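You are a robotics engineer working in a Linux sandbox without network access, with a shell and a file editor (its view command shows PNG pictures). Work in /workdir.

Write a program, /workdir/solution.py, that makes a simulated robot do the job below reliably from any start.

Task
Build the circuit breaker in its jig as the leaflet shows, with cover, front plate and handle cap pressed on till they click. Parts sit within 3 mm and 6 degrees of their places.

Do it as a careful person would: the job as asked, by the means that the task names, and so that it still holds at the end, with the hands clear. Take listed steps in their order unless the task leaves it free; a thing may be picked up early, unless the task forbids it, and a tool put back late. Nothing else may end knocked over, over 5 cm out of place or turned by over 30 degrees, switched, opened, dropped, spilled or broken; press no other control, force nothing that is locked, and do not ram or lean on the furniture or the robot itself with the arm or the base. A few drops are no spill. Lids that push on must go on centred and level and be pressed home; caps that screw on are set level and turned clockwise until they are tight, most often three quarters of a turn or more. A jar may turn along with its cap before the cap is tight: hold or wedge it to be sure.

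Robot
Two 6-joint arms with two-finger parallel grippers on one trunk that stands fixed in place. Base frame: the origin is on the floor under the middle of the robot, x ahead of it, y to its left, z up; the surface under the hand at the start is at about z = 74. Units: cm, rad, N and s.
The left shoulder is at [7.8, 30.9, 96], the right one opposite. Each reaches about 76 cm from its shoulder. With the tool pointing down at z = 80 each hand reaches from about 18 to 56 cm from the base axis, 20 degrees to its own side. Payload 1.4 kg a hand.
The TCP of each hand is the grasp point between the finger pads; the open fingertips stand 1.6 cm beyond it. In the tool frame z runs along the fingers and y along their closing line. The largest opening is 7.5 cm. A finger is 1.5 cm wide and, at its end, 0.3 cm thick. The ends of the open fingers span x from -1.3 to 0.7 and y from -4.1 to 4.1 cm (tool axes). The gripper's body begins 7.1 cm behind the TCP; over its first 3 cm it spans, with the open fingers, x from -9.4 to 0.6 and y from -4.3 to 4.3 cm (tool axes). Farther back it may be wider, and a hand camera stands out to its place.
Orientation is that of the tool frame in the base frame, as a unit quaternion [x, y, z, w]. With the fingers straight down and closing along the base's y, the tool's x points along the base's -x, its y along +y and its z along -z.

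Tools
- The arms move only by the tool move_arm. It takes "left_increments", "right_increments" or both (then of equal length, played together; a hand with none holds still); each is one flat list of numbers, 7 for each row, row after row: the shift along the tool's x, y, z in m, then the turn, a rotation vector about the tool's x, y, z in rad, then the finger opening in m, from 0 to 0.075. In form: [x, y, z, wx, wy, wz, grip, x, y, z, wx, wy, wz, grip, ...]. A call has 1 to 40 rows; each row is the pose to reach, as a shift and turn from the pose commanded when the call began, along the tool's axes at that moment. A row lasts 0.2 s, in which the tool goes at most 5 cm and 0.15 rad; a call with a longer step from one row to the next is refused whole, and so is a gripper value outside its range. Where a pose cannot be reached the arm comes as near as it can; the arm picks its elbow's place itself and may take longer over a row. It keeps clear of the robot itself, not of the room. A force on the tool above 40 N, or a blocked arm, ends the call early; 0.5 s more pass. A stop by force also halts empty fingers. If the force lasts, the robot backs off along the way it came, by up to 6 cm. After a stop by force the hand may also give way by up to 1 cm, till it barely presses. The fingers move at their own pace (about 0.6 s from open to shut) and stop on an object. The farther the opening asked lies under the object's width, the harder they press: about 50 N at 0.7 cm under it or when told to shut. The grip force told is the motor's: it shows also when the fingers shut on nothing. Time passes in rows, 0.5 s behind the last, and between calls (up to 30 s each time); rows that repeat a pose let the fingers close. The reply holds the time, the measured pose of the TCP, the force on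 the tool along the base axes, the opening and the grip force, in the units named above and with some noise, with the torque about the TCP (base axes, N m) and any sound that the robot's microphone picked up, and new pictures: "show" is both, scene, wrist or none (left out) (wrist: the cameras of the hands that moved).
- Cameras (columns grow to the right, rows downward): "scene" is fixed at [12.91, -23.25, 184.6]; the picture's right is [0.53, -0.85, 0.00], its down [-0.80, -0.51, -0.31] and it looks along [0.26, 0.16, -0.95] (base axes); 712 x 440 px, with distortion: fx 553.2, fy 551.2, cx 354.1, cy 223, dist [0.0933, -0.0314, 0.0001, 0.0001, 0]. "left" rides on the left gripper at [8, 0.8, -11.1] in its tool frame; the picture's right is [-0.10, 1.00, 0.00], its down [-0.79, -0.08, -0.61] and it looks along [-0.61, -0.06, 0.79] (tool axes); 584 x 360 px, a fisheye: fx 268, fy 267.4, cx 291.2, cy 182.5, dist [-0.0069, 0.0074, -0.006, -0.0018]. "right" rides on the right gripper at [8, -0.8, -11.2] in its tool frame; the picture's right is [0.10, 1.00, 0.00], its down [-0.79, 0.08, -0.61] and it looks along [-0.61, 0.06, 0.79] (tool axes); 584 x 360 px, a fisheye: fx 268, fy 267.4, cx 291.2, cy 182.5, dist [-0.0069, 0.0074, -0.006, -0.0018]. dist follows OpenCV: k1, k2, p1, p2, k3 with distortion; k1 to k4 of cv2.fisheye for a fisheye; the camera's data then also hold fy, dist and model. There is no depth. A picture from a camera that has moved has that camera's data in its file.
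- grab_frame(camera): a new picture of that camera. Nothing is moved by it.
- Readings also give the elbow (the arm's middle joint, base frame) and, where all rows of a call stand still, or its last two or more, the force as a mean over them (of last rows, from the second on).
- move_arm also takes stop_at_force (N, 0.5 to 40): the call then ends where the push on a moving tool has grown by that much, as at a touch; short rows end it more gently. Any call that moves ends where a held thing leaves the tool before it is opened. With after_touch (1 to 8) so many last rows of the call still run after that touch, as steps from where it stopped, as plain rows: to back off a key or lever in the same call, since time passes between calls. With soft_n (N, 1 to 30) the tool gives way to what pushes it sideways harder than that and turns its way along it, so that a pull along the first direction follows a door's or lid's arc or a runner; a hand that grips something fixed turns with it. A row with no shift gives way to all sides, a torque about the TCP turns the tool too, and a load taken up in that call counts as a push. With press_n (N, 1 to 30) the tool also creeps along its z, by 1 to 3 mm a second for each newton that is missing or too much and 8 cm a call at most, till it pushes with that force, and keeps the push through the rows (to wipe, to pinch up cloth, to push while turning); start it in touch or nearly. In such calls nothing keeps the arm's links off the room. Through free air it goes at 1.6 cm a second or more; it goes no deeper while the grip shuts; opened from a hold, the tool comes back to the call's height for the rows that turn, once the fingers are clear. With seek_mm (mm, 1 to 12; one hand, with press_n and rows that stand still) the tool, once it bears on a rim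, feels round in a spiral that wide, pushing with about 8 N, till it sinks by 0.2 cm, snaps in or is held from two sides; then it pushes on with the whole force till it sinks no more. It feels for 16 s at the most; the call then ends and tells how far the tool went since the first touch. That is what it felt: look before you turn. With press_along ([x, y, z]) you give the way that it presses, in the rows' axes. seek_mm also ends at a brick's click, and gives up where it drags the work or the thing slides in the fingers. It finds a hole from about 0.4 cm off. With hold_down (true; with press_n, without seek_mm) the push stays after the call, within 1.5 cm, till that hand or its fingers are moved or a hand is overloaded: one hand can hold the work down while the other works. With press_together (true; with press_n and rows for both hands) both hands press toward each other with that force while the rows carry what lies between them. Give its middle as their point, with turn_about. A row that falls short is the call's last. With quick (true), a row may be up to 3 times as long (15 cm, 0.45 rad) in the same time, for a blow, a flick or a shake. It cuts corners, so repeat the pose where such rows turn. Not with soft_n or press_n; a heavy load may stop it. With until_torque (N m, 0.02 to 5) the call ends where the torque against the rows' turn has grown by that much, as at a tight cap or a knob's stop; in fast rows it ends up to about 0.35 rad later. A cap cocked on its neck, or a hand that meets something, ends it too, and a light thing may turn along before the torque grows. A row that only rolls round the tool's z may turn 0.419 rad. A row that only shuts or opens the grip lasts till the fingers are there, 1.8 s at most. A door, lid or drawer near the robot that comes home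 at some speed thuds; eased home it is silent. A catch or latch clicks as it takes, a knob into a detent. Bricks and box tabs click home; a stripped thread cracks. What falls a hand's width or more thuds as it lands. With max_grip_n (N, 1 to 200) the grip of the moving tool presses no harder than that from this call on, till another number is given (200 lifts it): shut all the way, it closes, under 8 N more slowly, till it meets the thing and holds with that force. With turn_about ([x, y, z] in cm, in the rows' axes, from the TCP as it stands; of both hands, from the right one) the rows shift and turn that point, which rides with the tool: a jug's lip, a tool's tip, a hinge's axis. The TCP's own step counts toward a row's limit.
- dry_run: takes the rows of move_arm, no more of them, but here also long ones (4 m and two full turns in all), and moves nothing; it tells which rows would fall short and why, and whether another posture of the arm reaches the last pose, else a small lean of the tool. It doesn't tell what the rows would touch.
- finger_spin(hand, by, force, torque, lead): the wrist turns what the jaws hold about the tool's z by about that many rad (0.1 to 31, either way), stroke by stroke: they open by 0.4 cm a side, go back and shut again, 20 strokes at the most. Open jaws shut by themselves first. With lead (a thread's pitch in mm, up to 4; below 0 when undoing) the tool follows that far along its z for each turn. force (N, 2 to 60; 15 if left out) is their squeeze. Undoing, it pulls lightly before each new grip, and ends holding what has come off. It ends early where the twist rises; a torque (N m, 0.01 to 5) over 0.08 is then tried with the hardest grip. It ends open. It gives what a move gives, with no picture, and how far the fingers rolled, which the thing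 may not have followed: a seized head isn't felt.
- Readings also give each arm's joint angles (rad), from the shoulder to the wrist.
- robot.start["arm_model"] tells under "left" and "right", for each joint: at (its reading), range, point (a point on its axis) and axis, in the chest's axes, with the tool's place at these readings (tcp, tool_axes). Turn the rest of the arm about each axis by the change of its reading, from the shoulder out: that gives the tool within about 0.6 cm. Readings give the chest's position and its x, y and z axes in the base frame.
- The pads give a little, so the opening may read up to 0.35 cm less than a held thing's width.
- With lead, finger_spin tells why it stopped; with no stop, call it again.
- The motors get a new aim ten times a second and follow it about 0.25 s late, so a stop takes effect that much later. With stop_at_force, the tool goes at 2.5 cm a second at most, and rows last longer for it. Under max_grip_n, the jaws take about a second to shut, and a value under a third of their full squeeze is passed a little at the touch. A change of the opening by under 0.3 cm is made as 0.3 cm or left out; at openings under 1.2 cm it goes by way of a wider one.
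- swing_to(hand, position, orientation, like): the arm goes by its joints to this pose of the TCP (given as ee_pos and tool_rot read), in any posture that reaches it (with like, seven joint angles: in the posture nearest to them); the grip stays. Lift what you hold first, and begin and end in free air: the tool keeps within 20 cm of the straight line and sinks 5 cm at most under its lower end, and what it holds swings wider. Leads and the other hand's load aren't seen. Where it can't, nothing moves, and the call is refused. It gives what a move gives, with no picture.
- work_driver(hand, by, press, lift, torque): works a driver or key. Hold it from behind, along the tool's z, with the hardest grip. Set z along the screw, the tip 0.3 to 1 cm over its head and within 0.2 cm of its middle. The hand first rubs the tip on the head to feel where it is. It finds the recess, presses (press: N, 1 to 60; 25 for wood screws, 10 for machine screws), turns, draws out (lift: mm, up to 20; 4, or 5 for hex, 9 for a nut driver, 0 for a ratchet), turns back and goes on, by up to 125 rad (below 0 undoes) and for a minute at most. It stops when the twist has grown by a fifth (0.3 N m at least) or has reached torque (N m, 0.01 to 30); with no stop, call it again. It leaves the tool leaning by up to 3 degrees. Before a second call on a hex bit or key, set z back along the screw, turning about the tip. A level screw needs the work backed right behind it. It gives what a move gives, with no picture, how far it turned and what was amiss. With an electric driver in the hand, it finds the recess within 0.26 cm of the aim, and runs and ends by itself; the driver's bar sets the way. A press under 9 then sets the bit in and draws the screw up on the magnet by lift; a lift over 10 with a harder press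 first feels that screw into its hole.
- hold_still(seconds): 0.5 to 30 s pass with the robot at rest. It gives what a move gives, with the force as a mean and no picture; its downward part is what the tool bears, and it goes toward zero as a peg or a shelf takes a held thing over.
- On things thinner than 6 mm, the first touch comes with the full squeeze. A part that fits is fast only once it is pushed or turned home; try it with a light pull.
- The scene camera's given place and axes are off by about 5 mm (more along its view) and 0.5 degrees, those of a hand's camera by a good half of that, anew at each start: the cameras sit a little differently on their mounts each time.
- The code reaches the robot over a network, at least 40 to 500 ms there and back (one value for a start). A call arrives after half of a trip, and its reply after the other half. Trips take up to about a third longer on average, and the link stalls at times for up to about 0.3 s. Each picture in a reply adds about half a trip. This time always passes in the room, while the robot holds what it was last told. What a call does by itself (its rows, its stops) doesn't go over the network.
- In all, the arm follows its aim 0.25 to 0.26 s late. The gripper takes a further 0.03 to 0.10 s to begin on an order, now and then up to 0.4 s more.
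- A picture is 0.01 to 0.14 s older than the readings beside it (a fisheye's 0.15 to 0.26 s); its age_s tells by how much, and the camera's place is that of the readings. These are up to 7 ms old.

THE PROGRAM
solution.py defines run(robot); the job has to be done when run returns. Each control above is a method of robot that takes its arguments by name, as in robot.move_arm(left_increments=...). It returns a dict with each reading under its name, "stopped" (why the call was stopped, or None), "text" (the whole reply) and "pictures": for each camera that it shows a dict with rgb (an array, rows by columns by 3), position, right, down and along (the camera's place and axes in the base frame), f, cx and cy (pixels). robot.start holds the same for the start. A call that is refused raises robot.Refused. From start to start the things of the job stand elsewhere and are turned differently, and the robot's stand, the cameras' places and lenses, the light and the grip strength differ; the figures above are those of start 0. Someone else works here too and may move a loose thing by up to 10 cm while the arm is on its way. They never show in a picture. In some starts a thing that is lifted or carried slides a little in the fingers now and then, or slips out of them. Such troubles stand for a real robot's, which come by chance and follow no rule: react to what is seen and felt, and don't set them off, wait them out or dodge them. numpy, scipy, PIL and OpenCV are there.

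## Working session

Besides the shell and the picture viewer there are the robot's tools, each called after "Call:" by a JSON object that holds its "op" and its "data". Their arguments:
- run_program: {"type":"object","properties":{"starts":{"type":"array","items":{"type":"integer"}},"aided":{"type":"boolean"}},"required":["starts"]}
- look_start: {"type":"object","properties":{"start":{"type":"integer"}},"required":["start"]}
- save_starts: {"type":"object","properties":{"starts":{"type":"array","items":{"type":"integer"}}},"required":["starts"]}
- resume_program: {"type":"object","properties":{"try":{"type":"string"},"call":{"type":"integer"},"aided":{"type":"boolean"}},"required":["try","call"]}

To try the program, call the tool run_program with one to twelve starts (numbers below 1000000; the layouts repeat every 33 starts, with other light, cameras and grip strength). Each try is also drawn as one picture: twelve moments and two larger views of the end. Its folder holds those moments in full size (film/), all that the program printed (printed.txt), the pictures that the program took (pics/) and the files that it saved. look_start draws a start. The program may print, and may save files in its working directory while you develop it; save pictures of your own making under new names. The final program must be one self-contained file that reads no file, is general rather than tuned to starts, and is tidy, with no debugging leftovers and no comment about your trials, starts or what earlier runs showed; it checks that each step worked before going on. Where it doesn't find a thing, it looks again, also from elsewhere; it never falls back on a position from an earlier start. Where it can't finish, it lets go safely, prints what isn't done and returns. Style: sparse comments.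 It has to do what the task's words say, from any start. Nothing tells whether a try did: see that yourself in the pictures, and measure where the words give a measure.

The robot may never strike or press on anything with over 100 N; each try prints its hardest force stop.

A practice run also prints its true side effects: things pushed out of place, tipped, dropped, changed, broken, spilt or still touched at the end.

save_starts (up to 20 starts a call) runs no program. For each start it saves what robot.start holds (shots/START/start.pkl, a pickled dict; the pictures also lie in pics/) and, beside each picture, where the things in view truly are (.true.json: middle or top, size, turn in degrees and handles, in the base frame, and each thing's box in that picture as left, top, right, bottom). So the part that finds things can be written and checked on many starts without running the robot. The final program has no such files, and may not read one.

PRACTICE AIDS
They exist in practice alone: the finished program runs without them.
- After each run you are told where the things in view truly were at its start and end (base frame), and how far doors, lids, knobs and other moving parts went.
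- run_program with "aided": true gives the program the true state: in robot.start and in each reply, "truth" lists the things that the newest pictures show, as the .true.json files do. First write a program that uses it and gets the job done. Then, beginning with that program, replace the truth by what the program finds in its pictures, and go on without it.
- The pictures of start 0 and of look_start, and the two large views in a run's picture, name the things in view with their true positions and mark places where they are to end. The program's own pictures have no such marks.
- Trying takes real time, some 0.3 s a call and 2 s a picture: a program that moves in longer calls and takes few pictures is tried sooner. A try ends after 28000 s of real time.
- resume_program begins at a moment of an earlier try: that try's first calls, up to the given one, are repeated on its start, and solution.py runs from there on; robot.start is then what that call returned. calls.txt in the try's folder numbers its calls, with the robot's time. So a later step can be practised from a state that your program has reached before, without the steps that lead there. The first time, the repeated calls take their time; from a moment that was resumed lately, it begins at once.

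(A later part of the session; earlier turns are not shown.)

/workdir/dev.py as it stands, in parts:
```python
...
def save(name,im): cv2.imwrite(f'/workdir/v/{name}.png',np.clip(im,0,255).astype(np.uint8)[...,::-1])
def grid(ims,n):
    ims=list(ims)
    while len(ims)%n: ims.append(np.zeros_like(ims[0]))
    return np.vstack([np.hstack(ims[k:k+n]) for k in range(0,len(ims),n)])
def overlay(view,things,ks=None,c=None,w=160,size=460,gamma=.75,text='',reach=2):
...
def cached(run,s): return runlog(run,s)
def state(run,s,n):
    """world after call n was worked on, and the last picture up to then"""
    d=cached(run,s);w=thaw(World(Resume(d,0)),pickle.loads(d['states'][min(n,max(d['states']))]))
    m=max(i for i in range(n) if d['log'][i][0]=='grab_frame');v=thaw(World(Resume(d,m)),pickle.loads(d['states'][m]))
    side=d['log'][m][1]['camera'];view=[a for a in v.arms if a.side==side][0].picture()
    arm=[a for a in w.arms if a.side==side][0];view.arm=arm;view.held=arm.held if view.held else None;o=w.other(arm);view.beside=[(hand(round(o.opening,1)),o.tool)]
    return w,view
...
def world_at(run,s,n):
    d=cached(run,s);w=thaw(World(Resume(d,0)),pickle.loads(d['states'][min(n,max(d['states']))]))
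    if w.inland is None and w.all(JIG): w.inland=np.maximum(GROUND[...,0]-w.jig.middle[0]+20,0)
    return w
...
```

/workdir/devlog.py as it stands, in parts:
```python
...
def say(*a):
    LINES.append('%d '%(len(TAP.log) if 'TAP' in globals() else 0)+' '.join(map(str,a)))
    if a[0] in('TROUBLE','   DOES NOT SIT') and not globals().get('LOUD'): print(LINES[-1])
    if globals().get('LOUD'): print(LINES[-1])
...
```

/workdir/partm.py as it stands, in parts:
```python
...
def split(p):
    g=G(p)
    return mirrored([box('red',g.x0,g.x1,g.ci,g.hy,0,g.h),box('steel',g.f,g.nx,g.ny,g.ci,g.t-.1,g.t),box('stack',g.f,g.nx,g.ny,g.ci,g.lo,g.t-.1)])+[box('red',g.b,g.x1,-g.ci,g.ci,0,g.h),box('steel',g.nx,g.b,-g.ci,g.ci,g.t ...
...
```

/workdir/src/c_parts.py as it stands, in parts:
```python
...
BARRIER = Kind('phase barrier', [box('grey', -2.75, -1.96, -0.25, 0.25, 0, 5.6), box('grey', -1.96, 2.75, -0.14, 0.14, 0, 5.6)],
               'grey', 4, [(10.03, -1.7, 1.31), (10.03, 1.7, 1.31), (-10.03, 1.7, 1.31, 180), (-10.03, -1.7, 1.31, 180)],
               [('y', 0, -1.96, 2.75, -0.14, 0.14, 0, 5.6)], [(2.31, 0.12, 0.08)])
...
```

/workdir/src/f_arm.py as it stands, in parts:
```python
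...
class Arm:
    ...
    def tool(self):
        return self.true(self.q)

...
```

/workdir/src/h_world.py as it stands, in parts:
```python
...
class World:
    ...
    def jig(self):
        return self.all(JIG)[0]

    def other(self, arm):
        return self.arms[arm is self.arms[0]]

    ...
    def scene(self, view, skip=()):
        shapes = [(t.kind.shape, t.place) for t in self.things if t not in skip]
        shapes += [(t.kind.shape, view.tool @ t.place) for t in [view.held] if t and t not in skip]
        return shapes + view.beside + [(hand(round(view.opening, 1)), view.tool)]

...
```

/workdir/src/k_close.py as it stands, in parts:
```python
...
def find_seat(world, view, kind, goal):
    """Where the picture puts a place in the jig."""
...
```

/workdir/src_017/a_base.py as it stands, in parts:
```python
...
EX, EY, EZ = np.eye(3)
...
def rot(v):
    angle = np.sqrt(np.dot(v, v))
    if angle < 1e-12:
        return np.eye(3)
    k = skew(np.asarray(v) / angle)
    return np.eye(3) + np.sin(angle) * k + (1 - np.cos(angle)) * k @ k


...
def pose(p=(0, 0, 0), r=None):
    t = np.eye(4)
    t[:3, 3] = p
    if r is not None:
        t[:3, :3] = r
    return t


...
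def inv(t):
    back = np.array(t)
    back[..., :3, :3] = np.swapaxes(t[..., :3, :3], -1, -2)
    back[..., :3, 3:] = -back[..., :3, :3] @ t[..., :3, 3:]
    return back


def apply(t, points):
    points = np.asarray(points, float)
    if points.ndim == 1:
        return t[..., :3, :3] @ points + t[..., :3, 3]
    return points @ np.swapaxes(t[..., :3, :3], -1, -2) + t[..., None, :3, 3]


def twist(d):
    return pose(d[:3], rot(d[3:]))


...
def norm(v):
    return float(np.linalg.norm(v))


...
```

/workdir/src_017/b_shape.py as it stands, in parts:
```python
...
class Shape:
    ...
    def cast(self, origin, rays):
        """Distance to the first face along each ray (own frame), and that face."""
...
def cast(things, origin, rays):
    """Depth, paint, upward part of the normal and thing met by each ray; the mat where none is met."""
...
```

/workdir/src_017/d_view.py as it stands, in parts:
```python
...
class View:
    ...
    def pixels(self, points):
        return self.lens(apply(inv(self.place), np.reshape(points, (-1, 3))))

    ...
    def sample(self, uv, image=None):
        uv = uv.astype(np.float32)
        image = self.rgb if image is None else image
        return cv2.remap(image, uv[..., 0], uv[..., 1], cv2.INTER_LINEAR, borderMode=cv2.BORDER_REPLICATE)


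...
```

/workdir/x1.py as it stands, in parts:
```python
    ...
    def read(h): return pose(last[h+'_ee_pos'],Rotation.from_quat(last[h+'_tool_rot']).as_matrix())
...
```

View /workdir/v/s1.png

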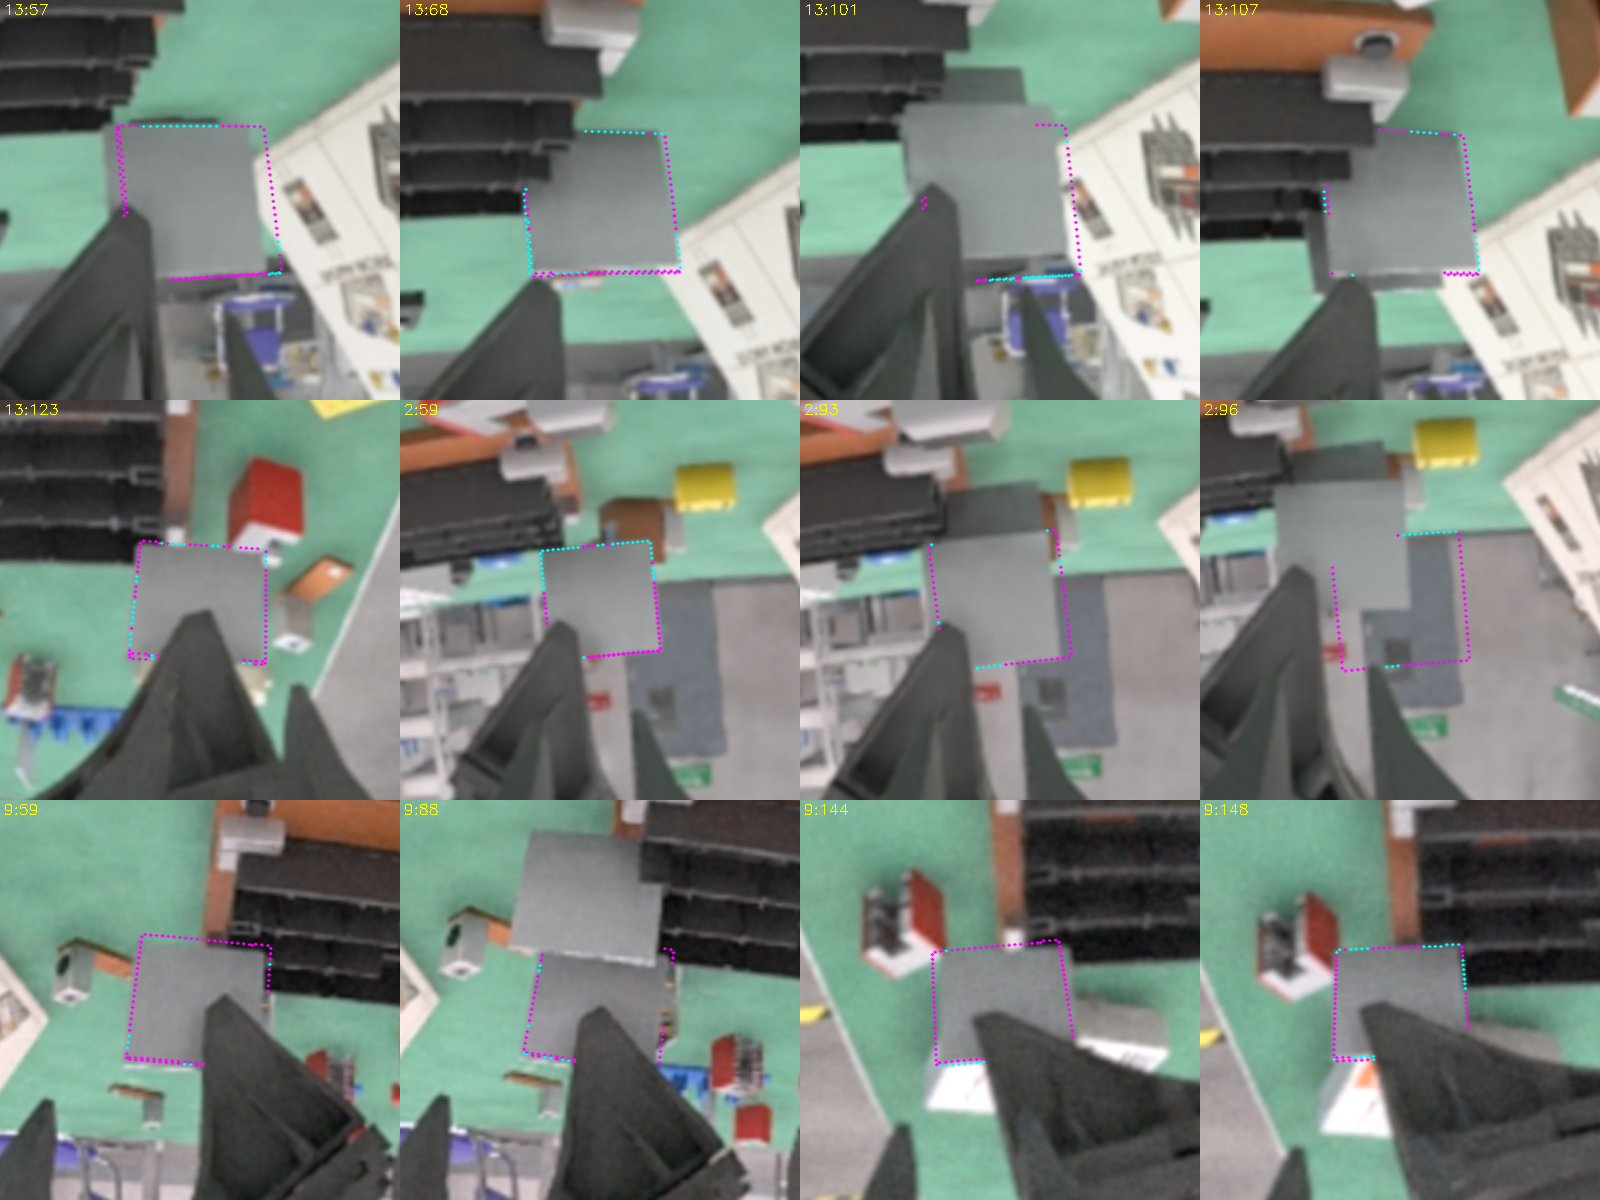

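```bash
cd /workdir && cat > t25.py <<'E'
def flat_fit(view, place, hidden, reach):
    """How the picture shifts and turns a barrier in its own plane: (score, twist about its middle). It is a smooth square, whatever lies behind."""
    cell, shape, eye = 0.05, BARRIER.shape, view.place[:3, 3]
    middle = place @ pose(shape.centre)
    face = 0.14 * np.sign(apply(inv(middle), eye)[1])
    wide, high = np.rint(np.ptp(shape.points, axis=0)[::2] / cell).astype(int) + 1
    slack, found = int(reach / cell), []
    x, z = np.meshgrid(*[(np.arange(n + 2 * slack) - (n - 1) / 2 - slack) * cell for n in (wide, high)])
    sides, ends, inner = np.zeros((3, high, wide), np.float32)
    sides[:, [0, -1]], ends[[0, -1]], inner[5:-5, 5:-5] = 1, 1, 0.04
    for angle in np.radians(np.arange(-14, 14.1, 1)):
        points = apply(middle @ twist(np.r_[0, face, 0, 0, angle, 0]), np.stack([x, 0 * x, z], -1).reshape(-1, 3))
        far = np.linalg.norm(points - eye, axis=1)
        few = np.arange(len(points)).reshape(x.shape)[::4, ::4]
        clear = (cast(hidden, eye, ((points - eye) / far[:, None])[few.ravel()])[0] > far[few.ravel()] - 0.1).reshape(few.shape)
        clear = cv2.resize(cv2.erode(clear.astype(np.float32), np.ones((3, 3))), x.shape[::-1])
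        seen = np.log(view.sample(view.pixels(points).reshape(*x.shape, 2)) + 15)
        dz, dx = (np.linalg.norm(d, axis=2) / cell for d in np.gradient(seen, axis=(0, 1)))
        maps = [np.tanh(d) * clear for d in (dx / 0.8, dz / 0.8, -np.maximum(np.hypot(dx, dz) - 0.15, 0) / 0.5)]
        total = sum(cv2.matchTemplate(m.astype(np.float32), t, cv2.TM_CCORR) for m, t in zip(maps, (sides, ends, inner)))
        row, col = np.unravel_index(total.argmax(), total.shape)
        length = ((sides + ends) * clear[row:row + high, col:col + wide]).sum()
        found.append((total.max(), total.max() / max(length, 100), np.r_[rot(EY * angle) @ ((col - slack) * cell, 0, (row - slack) * cell), 0, angle, 0]))
    return max(found, key=lambda f: f[0])[1:]
def test(run,s,n,size=400):
    w,v=state(run,s,n);w0=world_at(run,s,n-1);a=w.other(v.arm);a0=[x for x in w0.arms if x.side==a.side][0]
    if a0.held:
        goal=min(BARRIER.seats,key=lambda g:norm((w.jig.place@g-a.tool@a0.held.place)[:2,3]))
        place=find_seat(w,v,BARRIER,goal)@inv(w.jig.place@goal)@a.tool@a0.held.place
    else:
        t=w.things.pop();place=find_seat(w,v,BARRIER,min(BARRIER.seats,key=lambda g:norm((g-t.local)[:2,3])))
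    hid=w.scene(v);t0=time.time()
    sc,ch=flat_fit(v,place,hid,1.5);m=pose(BARRIER.shape.centre)
    print(s,n,'%.2f'%sc,ch[:3],np.degrees(ch[4]).round(1),'%.1fs'%(time.time()-t0))
    return overlay(v,[(BARRIER.shape,place@m@twist(ch)@inv(m))]+hid,[0],None,130,size,text='%d:%d %.2f'%(s,n,sc))
E
./py <<'E'
exec(open('t25.py').read())
LOUD=False
L=[(13,57),(13,68),(13,101),(13,107),(13,123),(2,59),(2,93),(2,96),(9,59),(9,88),(9,144),(9,148)]
save('s1',grid([test(18,s,n) for s,n in L],4))
E
```

```text
0    jig 0.77 632 [-0.15 -0.31 -0.16] [ 0.27  0.14 -0.24]
13 57 0.86 [-0.05  0.    0.  ] 0.0 0.2s
0    jig 0.74 643 [-0.16 -0.18 -0.17] [ 0.21  0.18 -0.02]
13 68 0.70 [0.   0.   0.05] 3.0 0.2s
0    jig 0.66 744 [-0.08 -0.24 -0.11] [ 0.23 -0.02 -0.05]
13 101 0.82 [-0.35  0.   -0.35] 0.0 0.2s
0    jig 0.65 749 [-0.08 -0.26 -0.11] [ 0.22 -0.   -0.14]
13 107 0.73 [0.05 0.   0.05] 3.0 0.2s
0    jig 0.70 927 [-0.12 -0.12 -0.1 ] [-0.1   0.1   0.06]
13 123 0.67 [-0.2  0.   0.1] 0.0 0.2s
0    jig 0.71 410 [ 0.04 -0.36 -0.12] [ 0.26  0.11 -0.29]
2 59 0.76 [-0.05  0.   -0.25] -1.0 0.2s
0    jig 0.73 354 [-0.28 -0.38 -0.15] [0.02 0.05 0.11]
2 93 0.86 [ 0.15  0.   -0.2 ] 0.0 0.2s
0    jig 0.73 352 [-0.29 -0.42 -0.16] [-0.01  0.07  0.07]
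2 96 0.81 [-0.1  0.   0.2] -1.0 0.2s
0    jig 0.78 665 [ 0.14  0.15 -0.02] [-0.18 -0.13  0.09]
9 59 0.70 [-0.4   0.    0.16] 1.0 0.2s
0    jig 0.83 696 [ 0.09  0.12 -0.02] [ 0.11 -0.07  0.05]
9 88 0.54 [-0.48  0.    1.04] 4.0 0.2s
0    jig 0.66 873 [ 0.27  0.3  -0.24] [ 0.14  0.13 -0.19]
9 144 0.62 [-0.54  0.    0.28] 3.0 0.2s
0    jig 0.65 871 [ 0.23  0.32 -0.34] [-0.13  0.21 -0.05]
9 148 0.61 [-0.7   0.    0.84] 7.0 0.2s
```

View /workdir/v/s1.png

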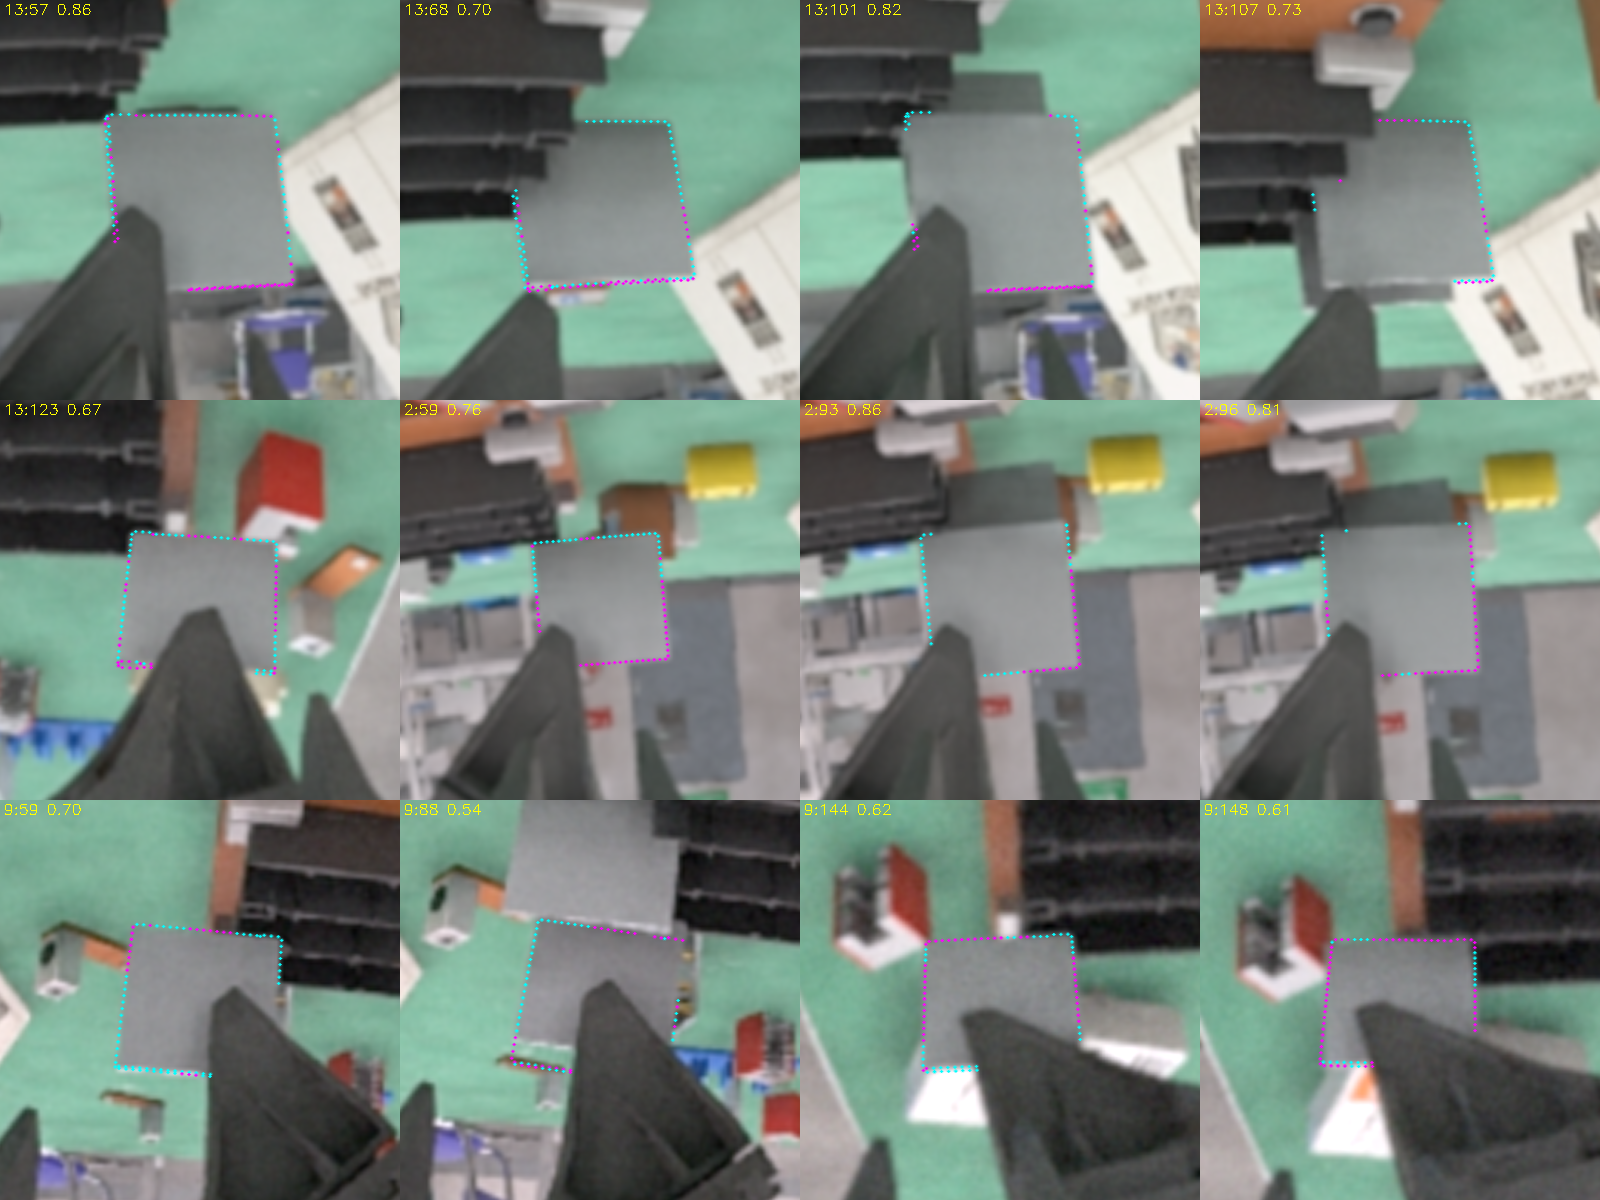

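```bash
cd /workdir && python3 - <<'E'
s=open('t25.py').read()
s=s.replace("np.ones((3, 3))), x.shape","np.ones((5, 5))), x.shape")
s=s.replace("""        maps = [np.tanh(d) * clear for d in (dx / 0.8, dz / 0.8, -np.maximum(np.hypot(dx, dz) - 0.15, 0) / 0.5)]""",
"""        unlike = np.linalg.norm(seen - np.median(seen[(np.hypot(x, z) < 2) & (clear > 0.5)], axis=0), axis=2)
        maps = [np.tanh(d) * clear for d in (dx / 0.8, dz / 0.8, -np.maximum(unlike - 0.2, 0) / 0.2)]""")
s=s.replace("1, 1, 0.04","1, 1, 0.06")
open('t25.py','w').write(s)
E
./py <<'E' | grep -v jig
exec(open('t25.py').read())
LOUD=False
L=[]
for s in (13,2,9,5):
    N=[int(l.split()[0]) for l in open('runs/018_start%d/say.txt'%s) if ' side ' in l]
    L+=[(s,n) for n in N[:3]+N[8:40:14]]
print(len(L))
save('s1',grid([test(18,s,n,300) for s,n in L],5))
E
```

```text
18
13 57 0.89 [-0.05  0.    0.  ] 0.0 0.2s
13 60 0.78 [-0.35  0.    0.11] 2.0 0.2s
13 101 0.82 [-0.36  0.   -0.29] 1.0 0.3s
13 146 0.67 [0.05 0.   0.25] 0.0 0.2s
13 218 0.70 [-0.01  0.    0.4 ] -1.0 0.2s
13 289 0.73 [0.1  0.   0.15] 0.0 0.2s
2 59 0.71 [ 0.   0.  -0.2] 0.0 0.2s
2 93 0.89 [ 0.15  0.   -0.2 ] 0.0 0.2s
2 96 0.84 [-0.1   0.    0.25] -1.0 0.2s
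2 136 0.16 [-0.5   0.   -1.48] 2.0 0.2s
9 59 0.82 [-0.4   0.    0.16] 1.0 0.2s
9 62 0.80 [0.09 0.   0.35] -1.0 0.2s
9 67 0.77 [0.05 0.   0.25] 1.0 0.2s
9 158 0.79 [-0.16  0.    0.14] -2.0 0.2s
5 46 0.81 [ 0.14  0.   -0.35] 1.0 0.2s
5 67 0.88 [ 0.1   0.   -0.05] 0.0 0.2s
5 87 0.77 [0.15 0.   0.06] -3.0 0.2s
5 121 0.73 [0.15 0.   0.04] 5.0 0.2s
```

View /workdir/v/s1.png

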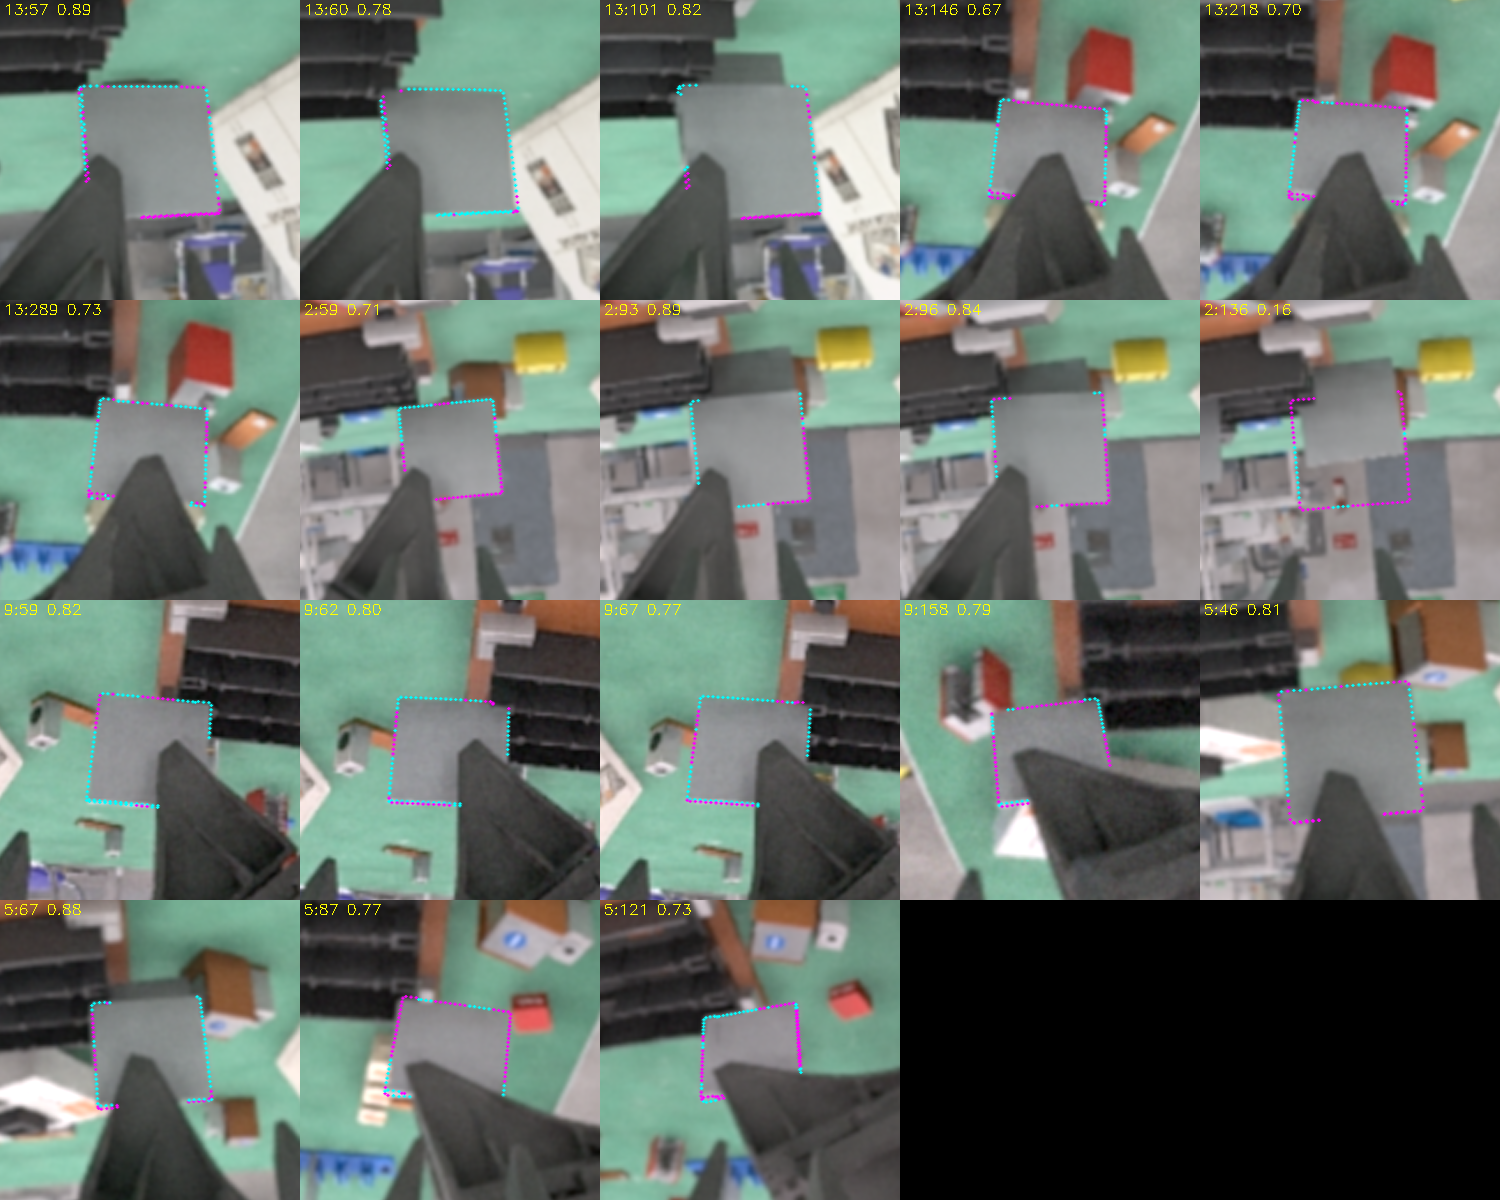

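```bash
cd /workdir && ./py <<'E' | grep -v jig
exec(open('t25.py').read())
LOUD=False
save('s2',grid([test(18,s,n,400) for s,n in [(9,88),(9,144),(9,148),(2,65),(2,68)][:4]],4))
E
sed -n 1,400p runs/018_start5/say.txt | grep -n -E "^(1[3-7][0-9]) " | cut -c1-200 | head -60
```

```text
9 88 0.76 [-0.54  0.    0.14] 4.0 0.2s
9 144 0.83 [-0.54  0.    0.22] 2.0 0.2s
9 148 0.76 [-0.68  0.    0.9 ] 8.0 0.2s
2 65 0.45 [0.25 0.   0.09] 3.0 0.2s
108:130    rehearsed [-0.01  0.05 -0.07]
109:131    jig 0.83 822 [-0.02  0.1   0.15] [-0.46  0.07 -0.2 ]
110:133    jig 0.66 876 [-0.06 -0.28 -0.26] [-0.11  0.21 -0.09]
111:133    side 0.48 0.48 48 [-0.02 -0.   -0.02] [-0.    0.74 -0.  ]
112:134    peck [-0.15 -0.51  3.13] [-0.66  0.4   0.35] 1.41 [-0.3  3.6 -0.5] False
113:134    aim [-0. -0.] through 0.00 drop 0.00
114:135    jig 0.84 815 [-0.25  0.02  0.16] [-0.56  0.06  0.  ]
115:136    jig 0.67 863 [-0.08 -0.28 -0.24] [-0.17  0.12 -0.01]
116:136    side 0.48 0.48 47 [ 0.14 -0.   -0.  ] [-0.  -0.2 -0. ]
117:137    peck [ 0.06 -0.44  3.14] [-0.5   0.1   0.22] 1.41 [-1.5  4.  -0.8] False
118:137    aim [-0.04  0.04] through 0.00 drop 0.00
119:138    peck [ 0.05 -0.51  2.78] [-1.15 -0.11  0.49] 1.41 [-0.8  2.2 -0.3] False
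120:138    aim [-0.12  0.08] through 0.00 drop 0.00
121:139    peck [ 0.07 -0.52  2.63] [-1.29 -0.11  0.41] 1.41 [-0.8  3.2  0.6] False
122:139    aim [-0.12  0.08] through 0.00 drop 0.00
123:140    jig 0.85 815 [-0.22  0.01  0.16] [-0.43 -0.01  0.01]
124:143 TROUBLE the right hand does not get where it should
125:143 MARK phase barrier 5
126:146 TROUBLE the left hand does not get where it should
127:146 MARK phase barrier 6
128:153    looked again; missing []
129:153 phase barrier [-10.03   1.7    1.31] phas [44. 13.] Ly20/20=2.9
130:155    rehearsed [-0.19 -0.03 -0.42]
131:156    jig 0.82 802 [-0.03  0.08  0.15] [-0.49 -0.02 -0.22]
132:158    jig 0.65 865 [-0.09 -0.24 -0.18] [-0.32  0.22 -0.14]
133:158    side 0.39 0.40 48 [-0. -0. -0.] [-0. -0. -0.]
134:159    peck [ 0.22 -0.22  2.9 ] [-0.02 -0.78 -0.  ] 1.41 [-2.1  7.7 -0.1] False
135:159    aim [-0. -0.] through 0.00 drop 0.00
136:160    jig 0.81 792 [-0.14  0.06  0.14] [-0.53 -0.01 -0.12]
137:161    jig 0.66 882 [-0.08 -0.24 -0.18] [-0.25  0.09 -0.07]
138:161    side 0.39 0.39 47 [-0. -0.  0.] [-0.  0. -0.]
139:162    peck [ 0.29 -0.31  2.79] [-0.22 -0.89 -0.  ] 1.41 [-1.7  4.1  0.4] False
140:162    aim [-0.04  0.04] through 0.00 drop 0.00
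141:163    peck [ 0.38 -0.42  2.63] [-0.83 -0.88 -0.1 ] 1.41 [-1.6  4.7 -0.4] False
142:163    aim [-0.08  0.04] through 0.00 drop 0.00
143:164    peck [ 0.23 -0.38  2.63] [-0.8  -0.87  0.02] 1.41 [-1.1  3.7  0.2] False
144:164    aim [-0.04  0.04] through 0.00 drop 0.00
145:165    jig 0.81 775 [-0.21  0.01  0.15] [-0.47 -0.01 -0.08]
146:168 TROUBLE the right hand does not get where it should
147:171    rehearsed [ 0.05 -0.08 -0.12]
148:172    still 0.78 of 0.78
149:173    down [0.12 0.12 0.31] [-1.8  0.   5.2]
```

```bash
cd /workdir && ./py <<'E'
d=cached(18,5)
for n in (130,131,132,133,139,140,141,142,143,144,145,146):
    name,kw,r=d['log'][n-1]
    print(n,name,[ (k,len(v)//7 if isinstance(v,list) else v) for k,v in kw.items()],r.get('stopped'),r.get('left_ee_pos'),r.get('right_ee_pos'))
    if n in(141,142,144): print(r['text'][:500])
E
```

```text
130 move_arm [('left_increments', 9)] None [31.12, -19.05, 84.62] [21.73, -56.13, 97.89]
131 grab_frame [('camera', 'left')] None None None
132 move_arm [('right_increments', 25)] None [31.1, -19.03, 84.57] [29.28, -30.56, 93.44]
133 grab_frame [('camera', 'right')] None None None
139 move_arm [('left_increments', 15)] None [31.49, -18.93, 84.12] [29.27, -30.54, 93.43]
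140 grab_frame [('camera', 'left')] None None None
141 move_arm [('right_increments', 7)] None [31.49, -18.93, 84.12] [29.27, -30.66, 93.53]
time_s: 337.5
left_ee_pos: [31.49, -18.93, 84.12]
left_tool_rot: [0.976, -0.04, 0.211, -0.034]
left_wrist_force: [-2.2, 3.7, -0.1]
left_moment: [-0.03, 0.01, 0.02]
left_opening: 0.35
left_finger_force: 58.3
left_joint angles: [1.283, 1.124, 0.0, 0.791, 1.15, 1.995, -1.957]
left_elbow: [13.3, 5.3, 107.41]
right_ee_pos: [29.27, -30.66, 93.53]
right_tool_rot: [0.682, -0.672, -0.189, -0.217]
right_wrist_force: [0.8, -0.9, 0.0]
right_moment: [-0.06, -0.02, -0.01]
right_opening: 2.06
right_finger_forc
142 move_arm [('right_increments', 7)] None [31.49, -18.93, 84.12] [29.27, -30.66, 93.53]
time_s: 338.4
left_ee_pos: [31.49, -18.93, 84.12]
left_tool_rot: [0.976, -0.04, 0.211, -0.034]
left_wrist_force: [-1.4, 3.5, -0.4]
left_moment: [0.0, -0.03, -0.02]
left_opening: 0.35
left_finger_force: 58.3
left_joint angles: [1.283, 1.124, 0.0, 0.791, 1.15, 1.995, -1.957]
left_elbow: [13.3, 5.3, 107.41]
right_ee_pos: [29.27, -30.66, 93.53]
right_tool_rot: [0.682, -0.672, -0.189, -0.217]
right_wrist_force: [1.9, -0.8, 0.0]
right_moment: [-0.02, -0.02, 0.0]
right_opening: 2.06
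right_finger_force:
143 move_arm [('right_increments', 7)] None [31.49, -18.93, 84.12] [29.26, -30.66, 93.53]
144 move_arm [('left_increments', 37)] None [31.49, -18.94, 84.12] [29.26, -30.66, 93.53]
time_s: 340.3
left_ee_pos: [31.49, -18.94, 84.12]
left_tool_rot: [0.976, -0.04, 0.211, -0.034]
left_wrist_force: [-1.1, 3.1, -0.5]
left_moment: [-0.04, -0.01, -0.01]
left_opening: 0.35
left_finger_force: 58.1
left_joint angles: [1.283, 1.124, 0.0, 0.791, 1.15, 1.995, -1.957]
left_elbow: [13.3, 5.3, 107.41]
left hand out of reach, approached as far as the arm can: row 1 (row 1: the arm would meet the other arm; short by 1.8 cm and 0.017 rad)
right_ee_pos: [29.26, -30.66, 93.53]
right_tool_rot: [0
145 move_arm [('left_increments', 37)] None [31.5, -18.94, 84.12] [29.25, -30.66, 93.53]
146 move_arm [('left_increments', 37)] None [31.5, -18.94, 84.12] [29.25, -30.66, 93.52]
```

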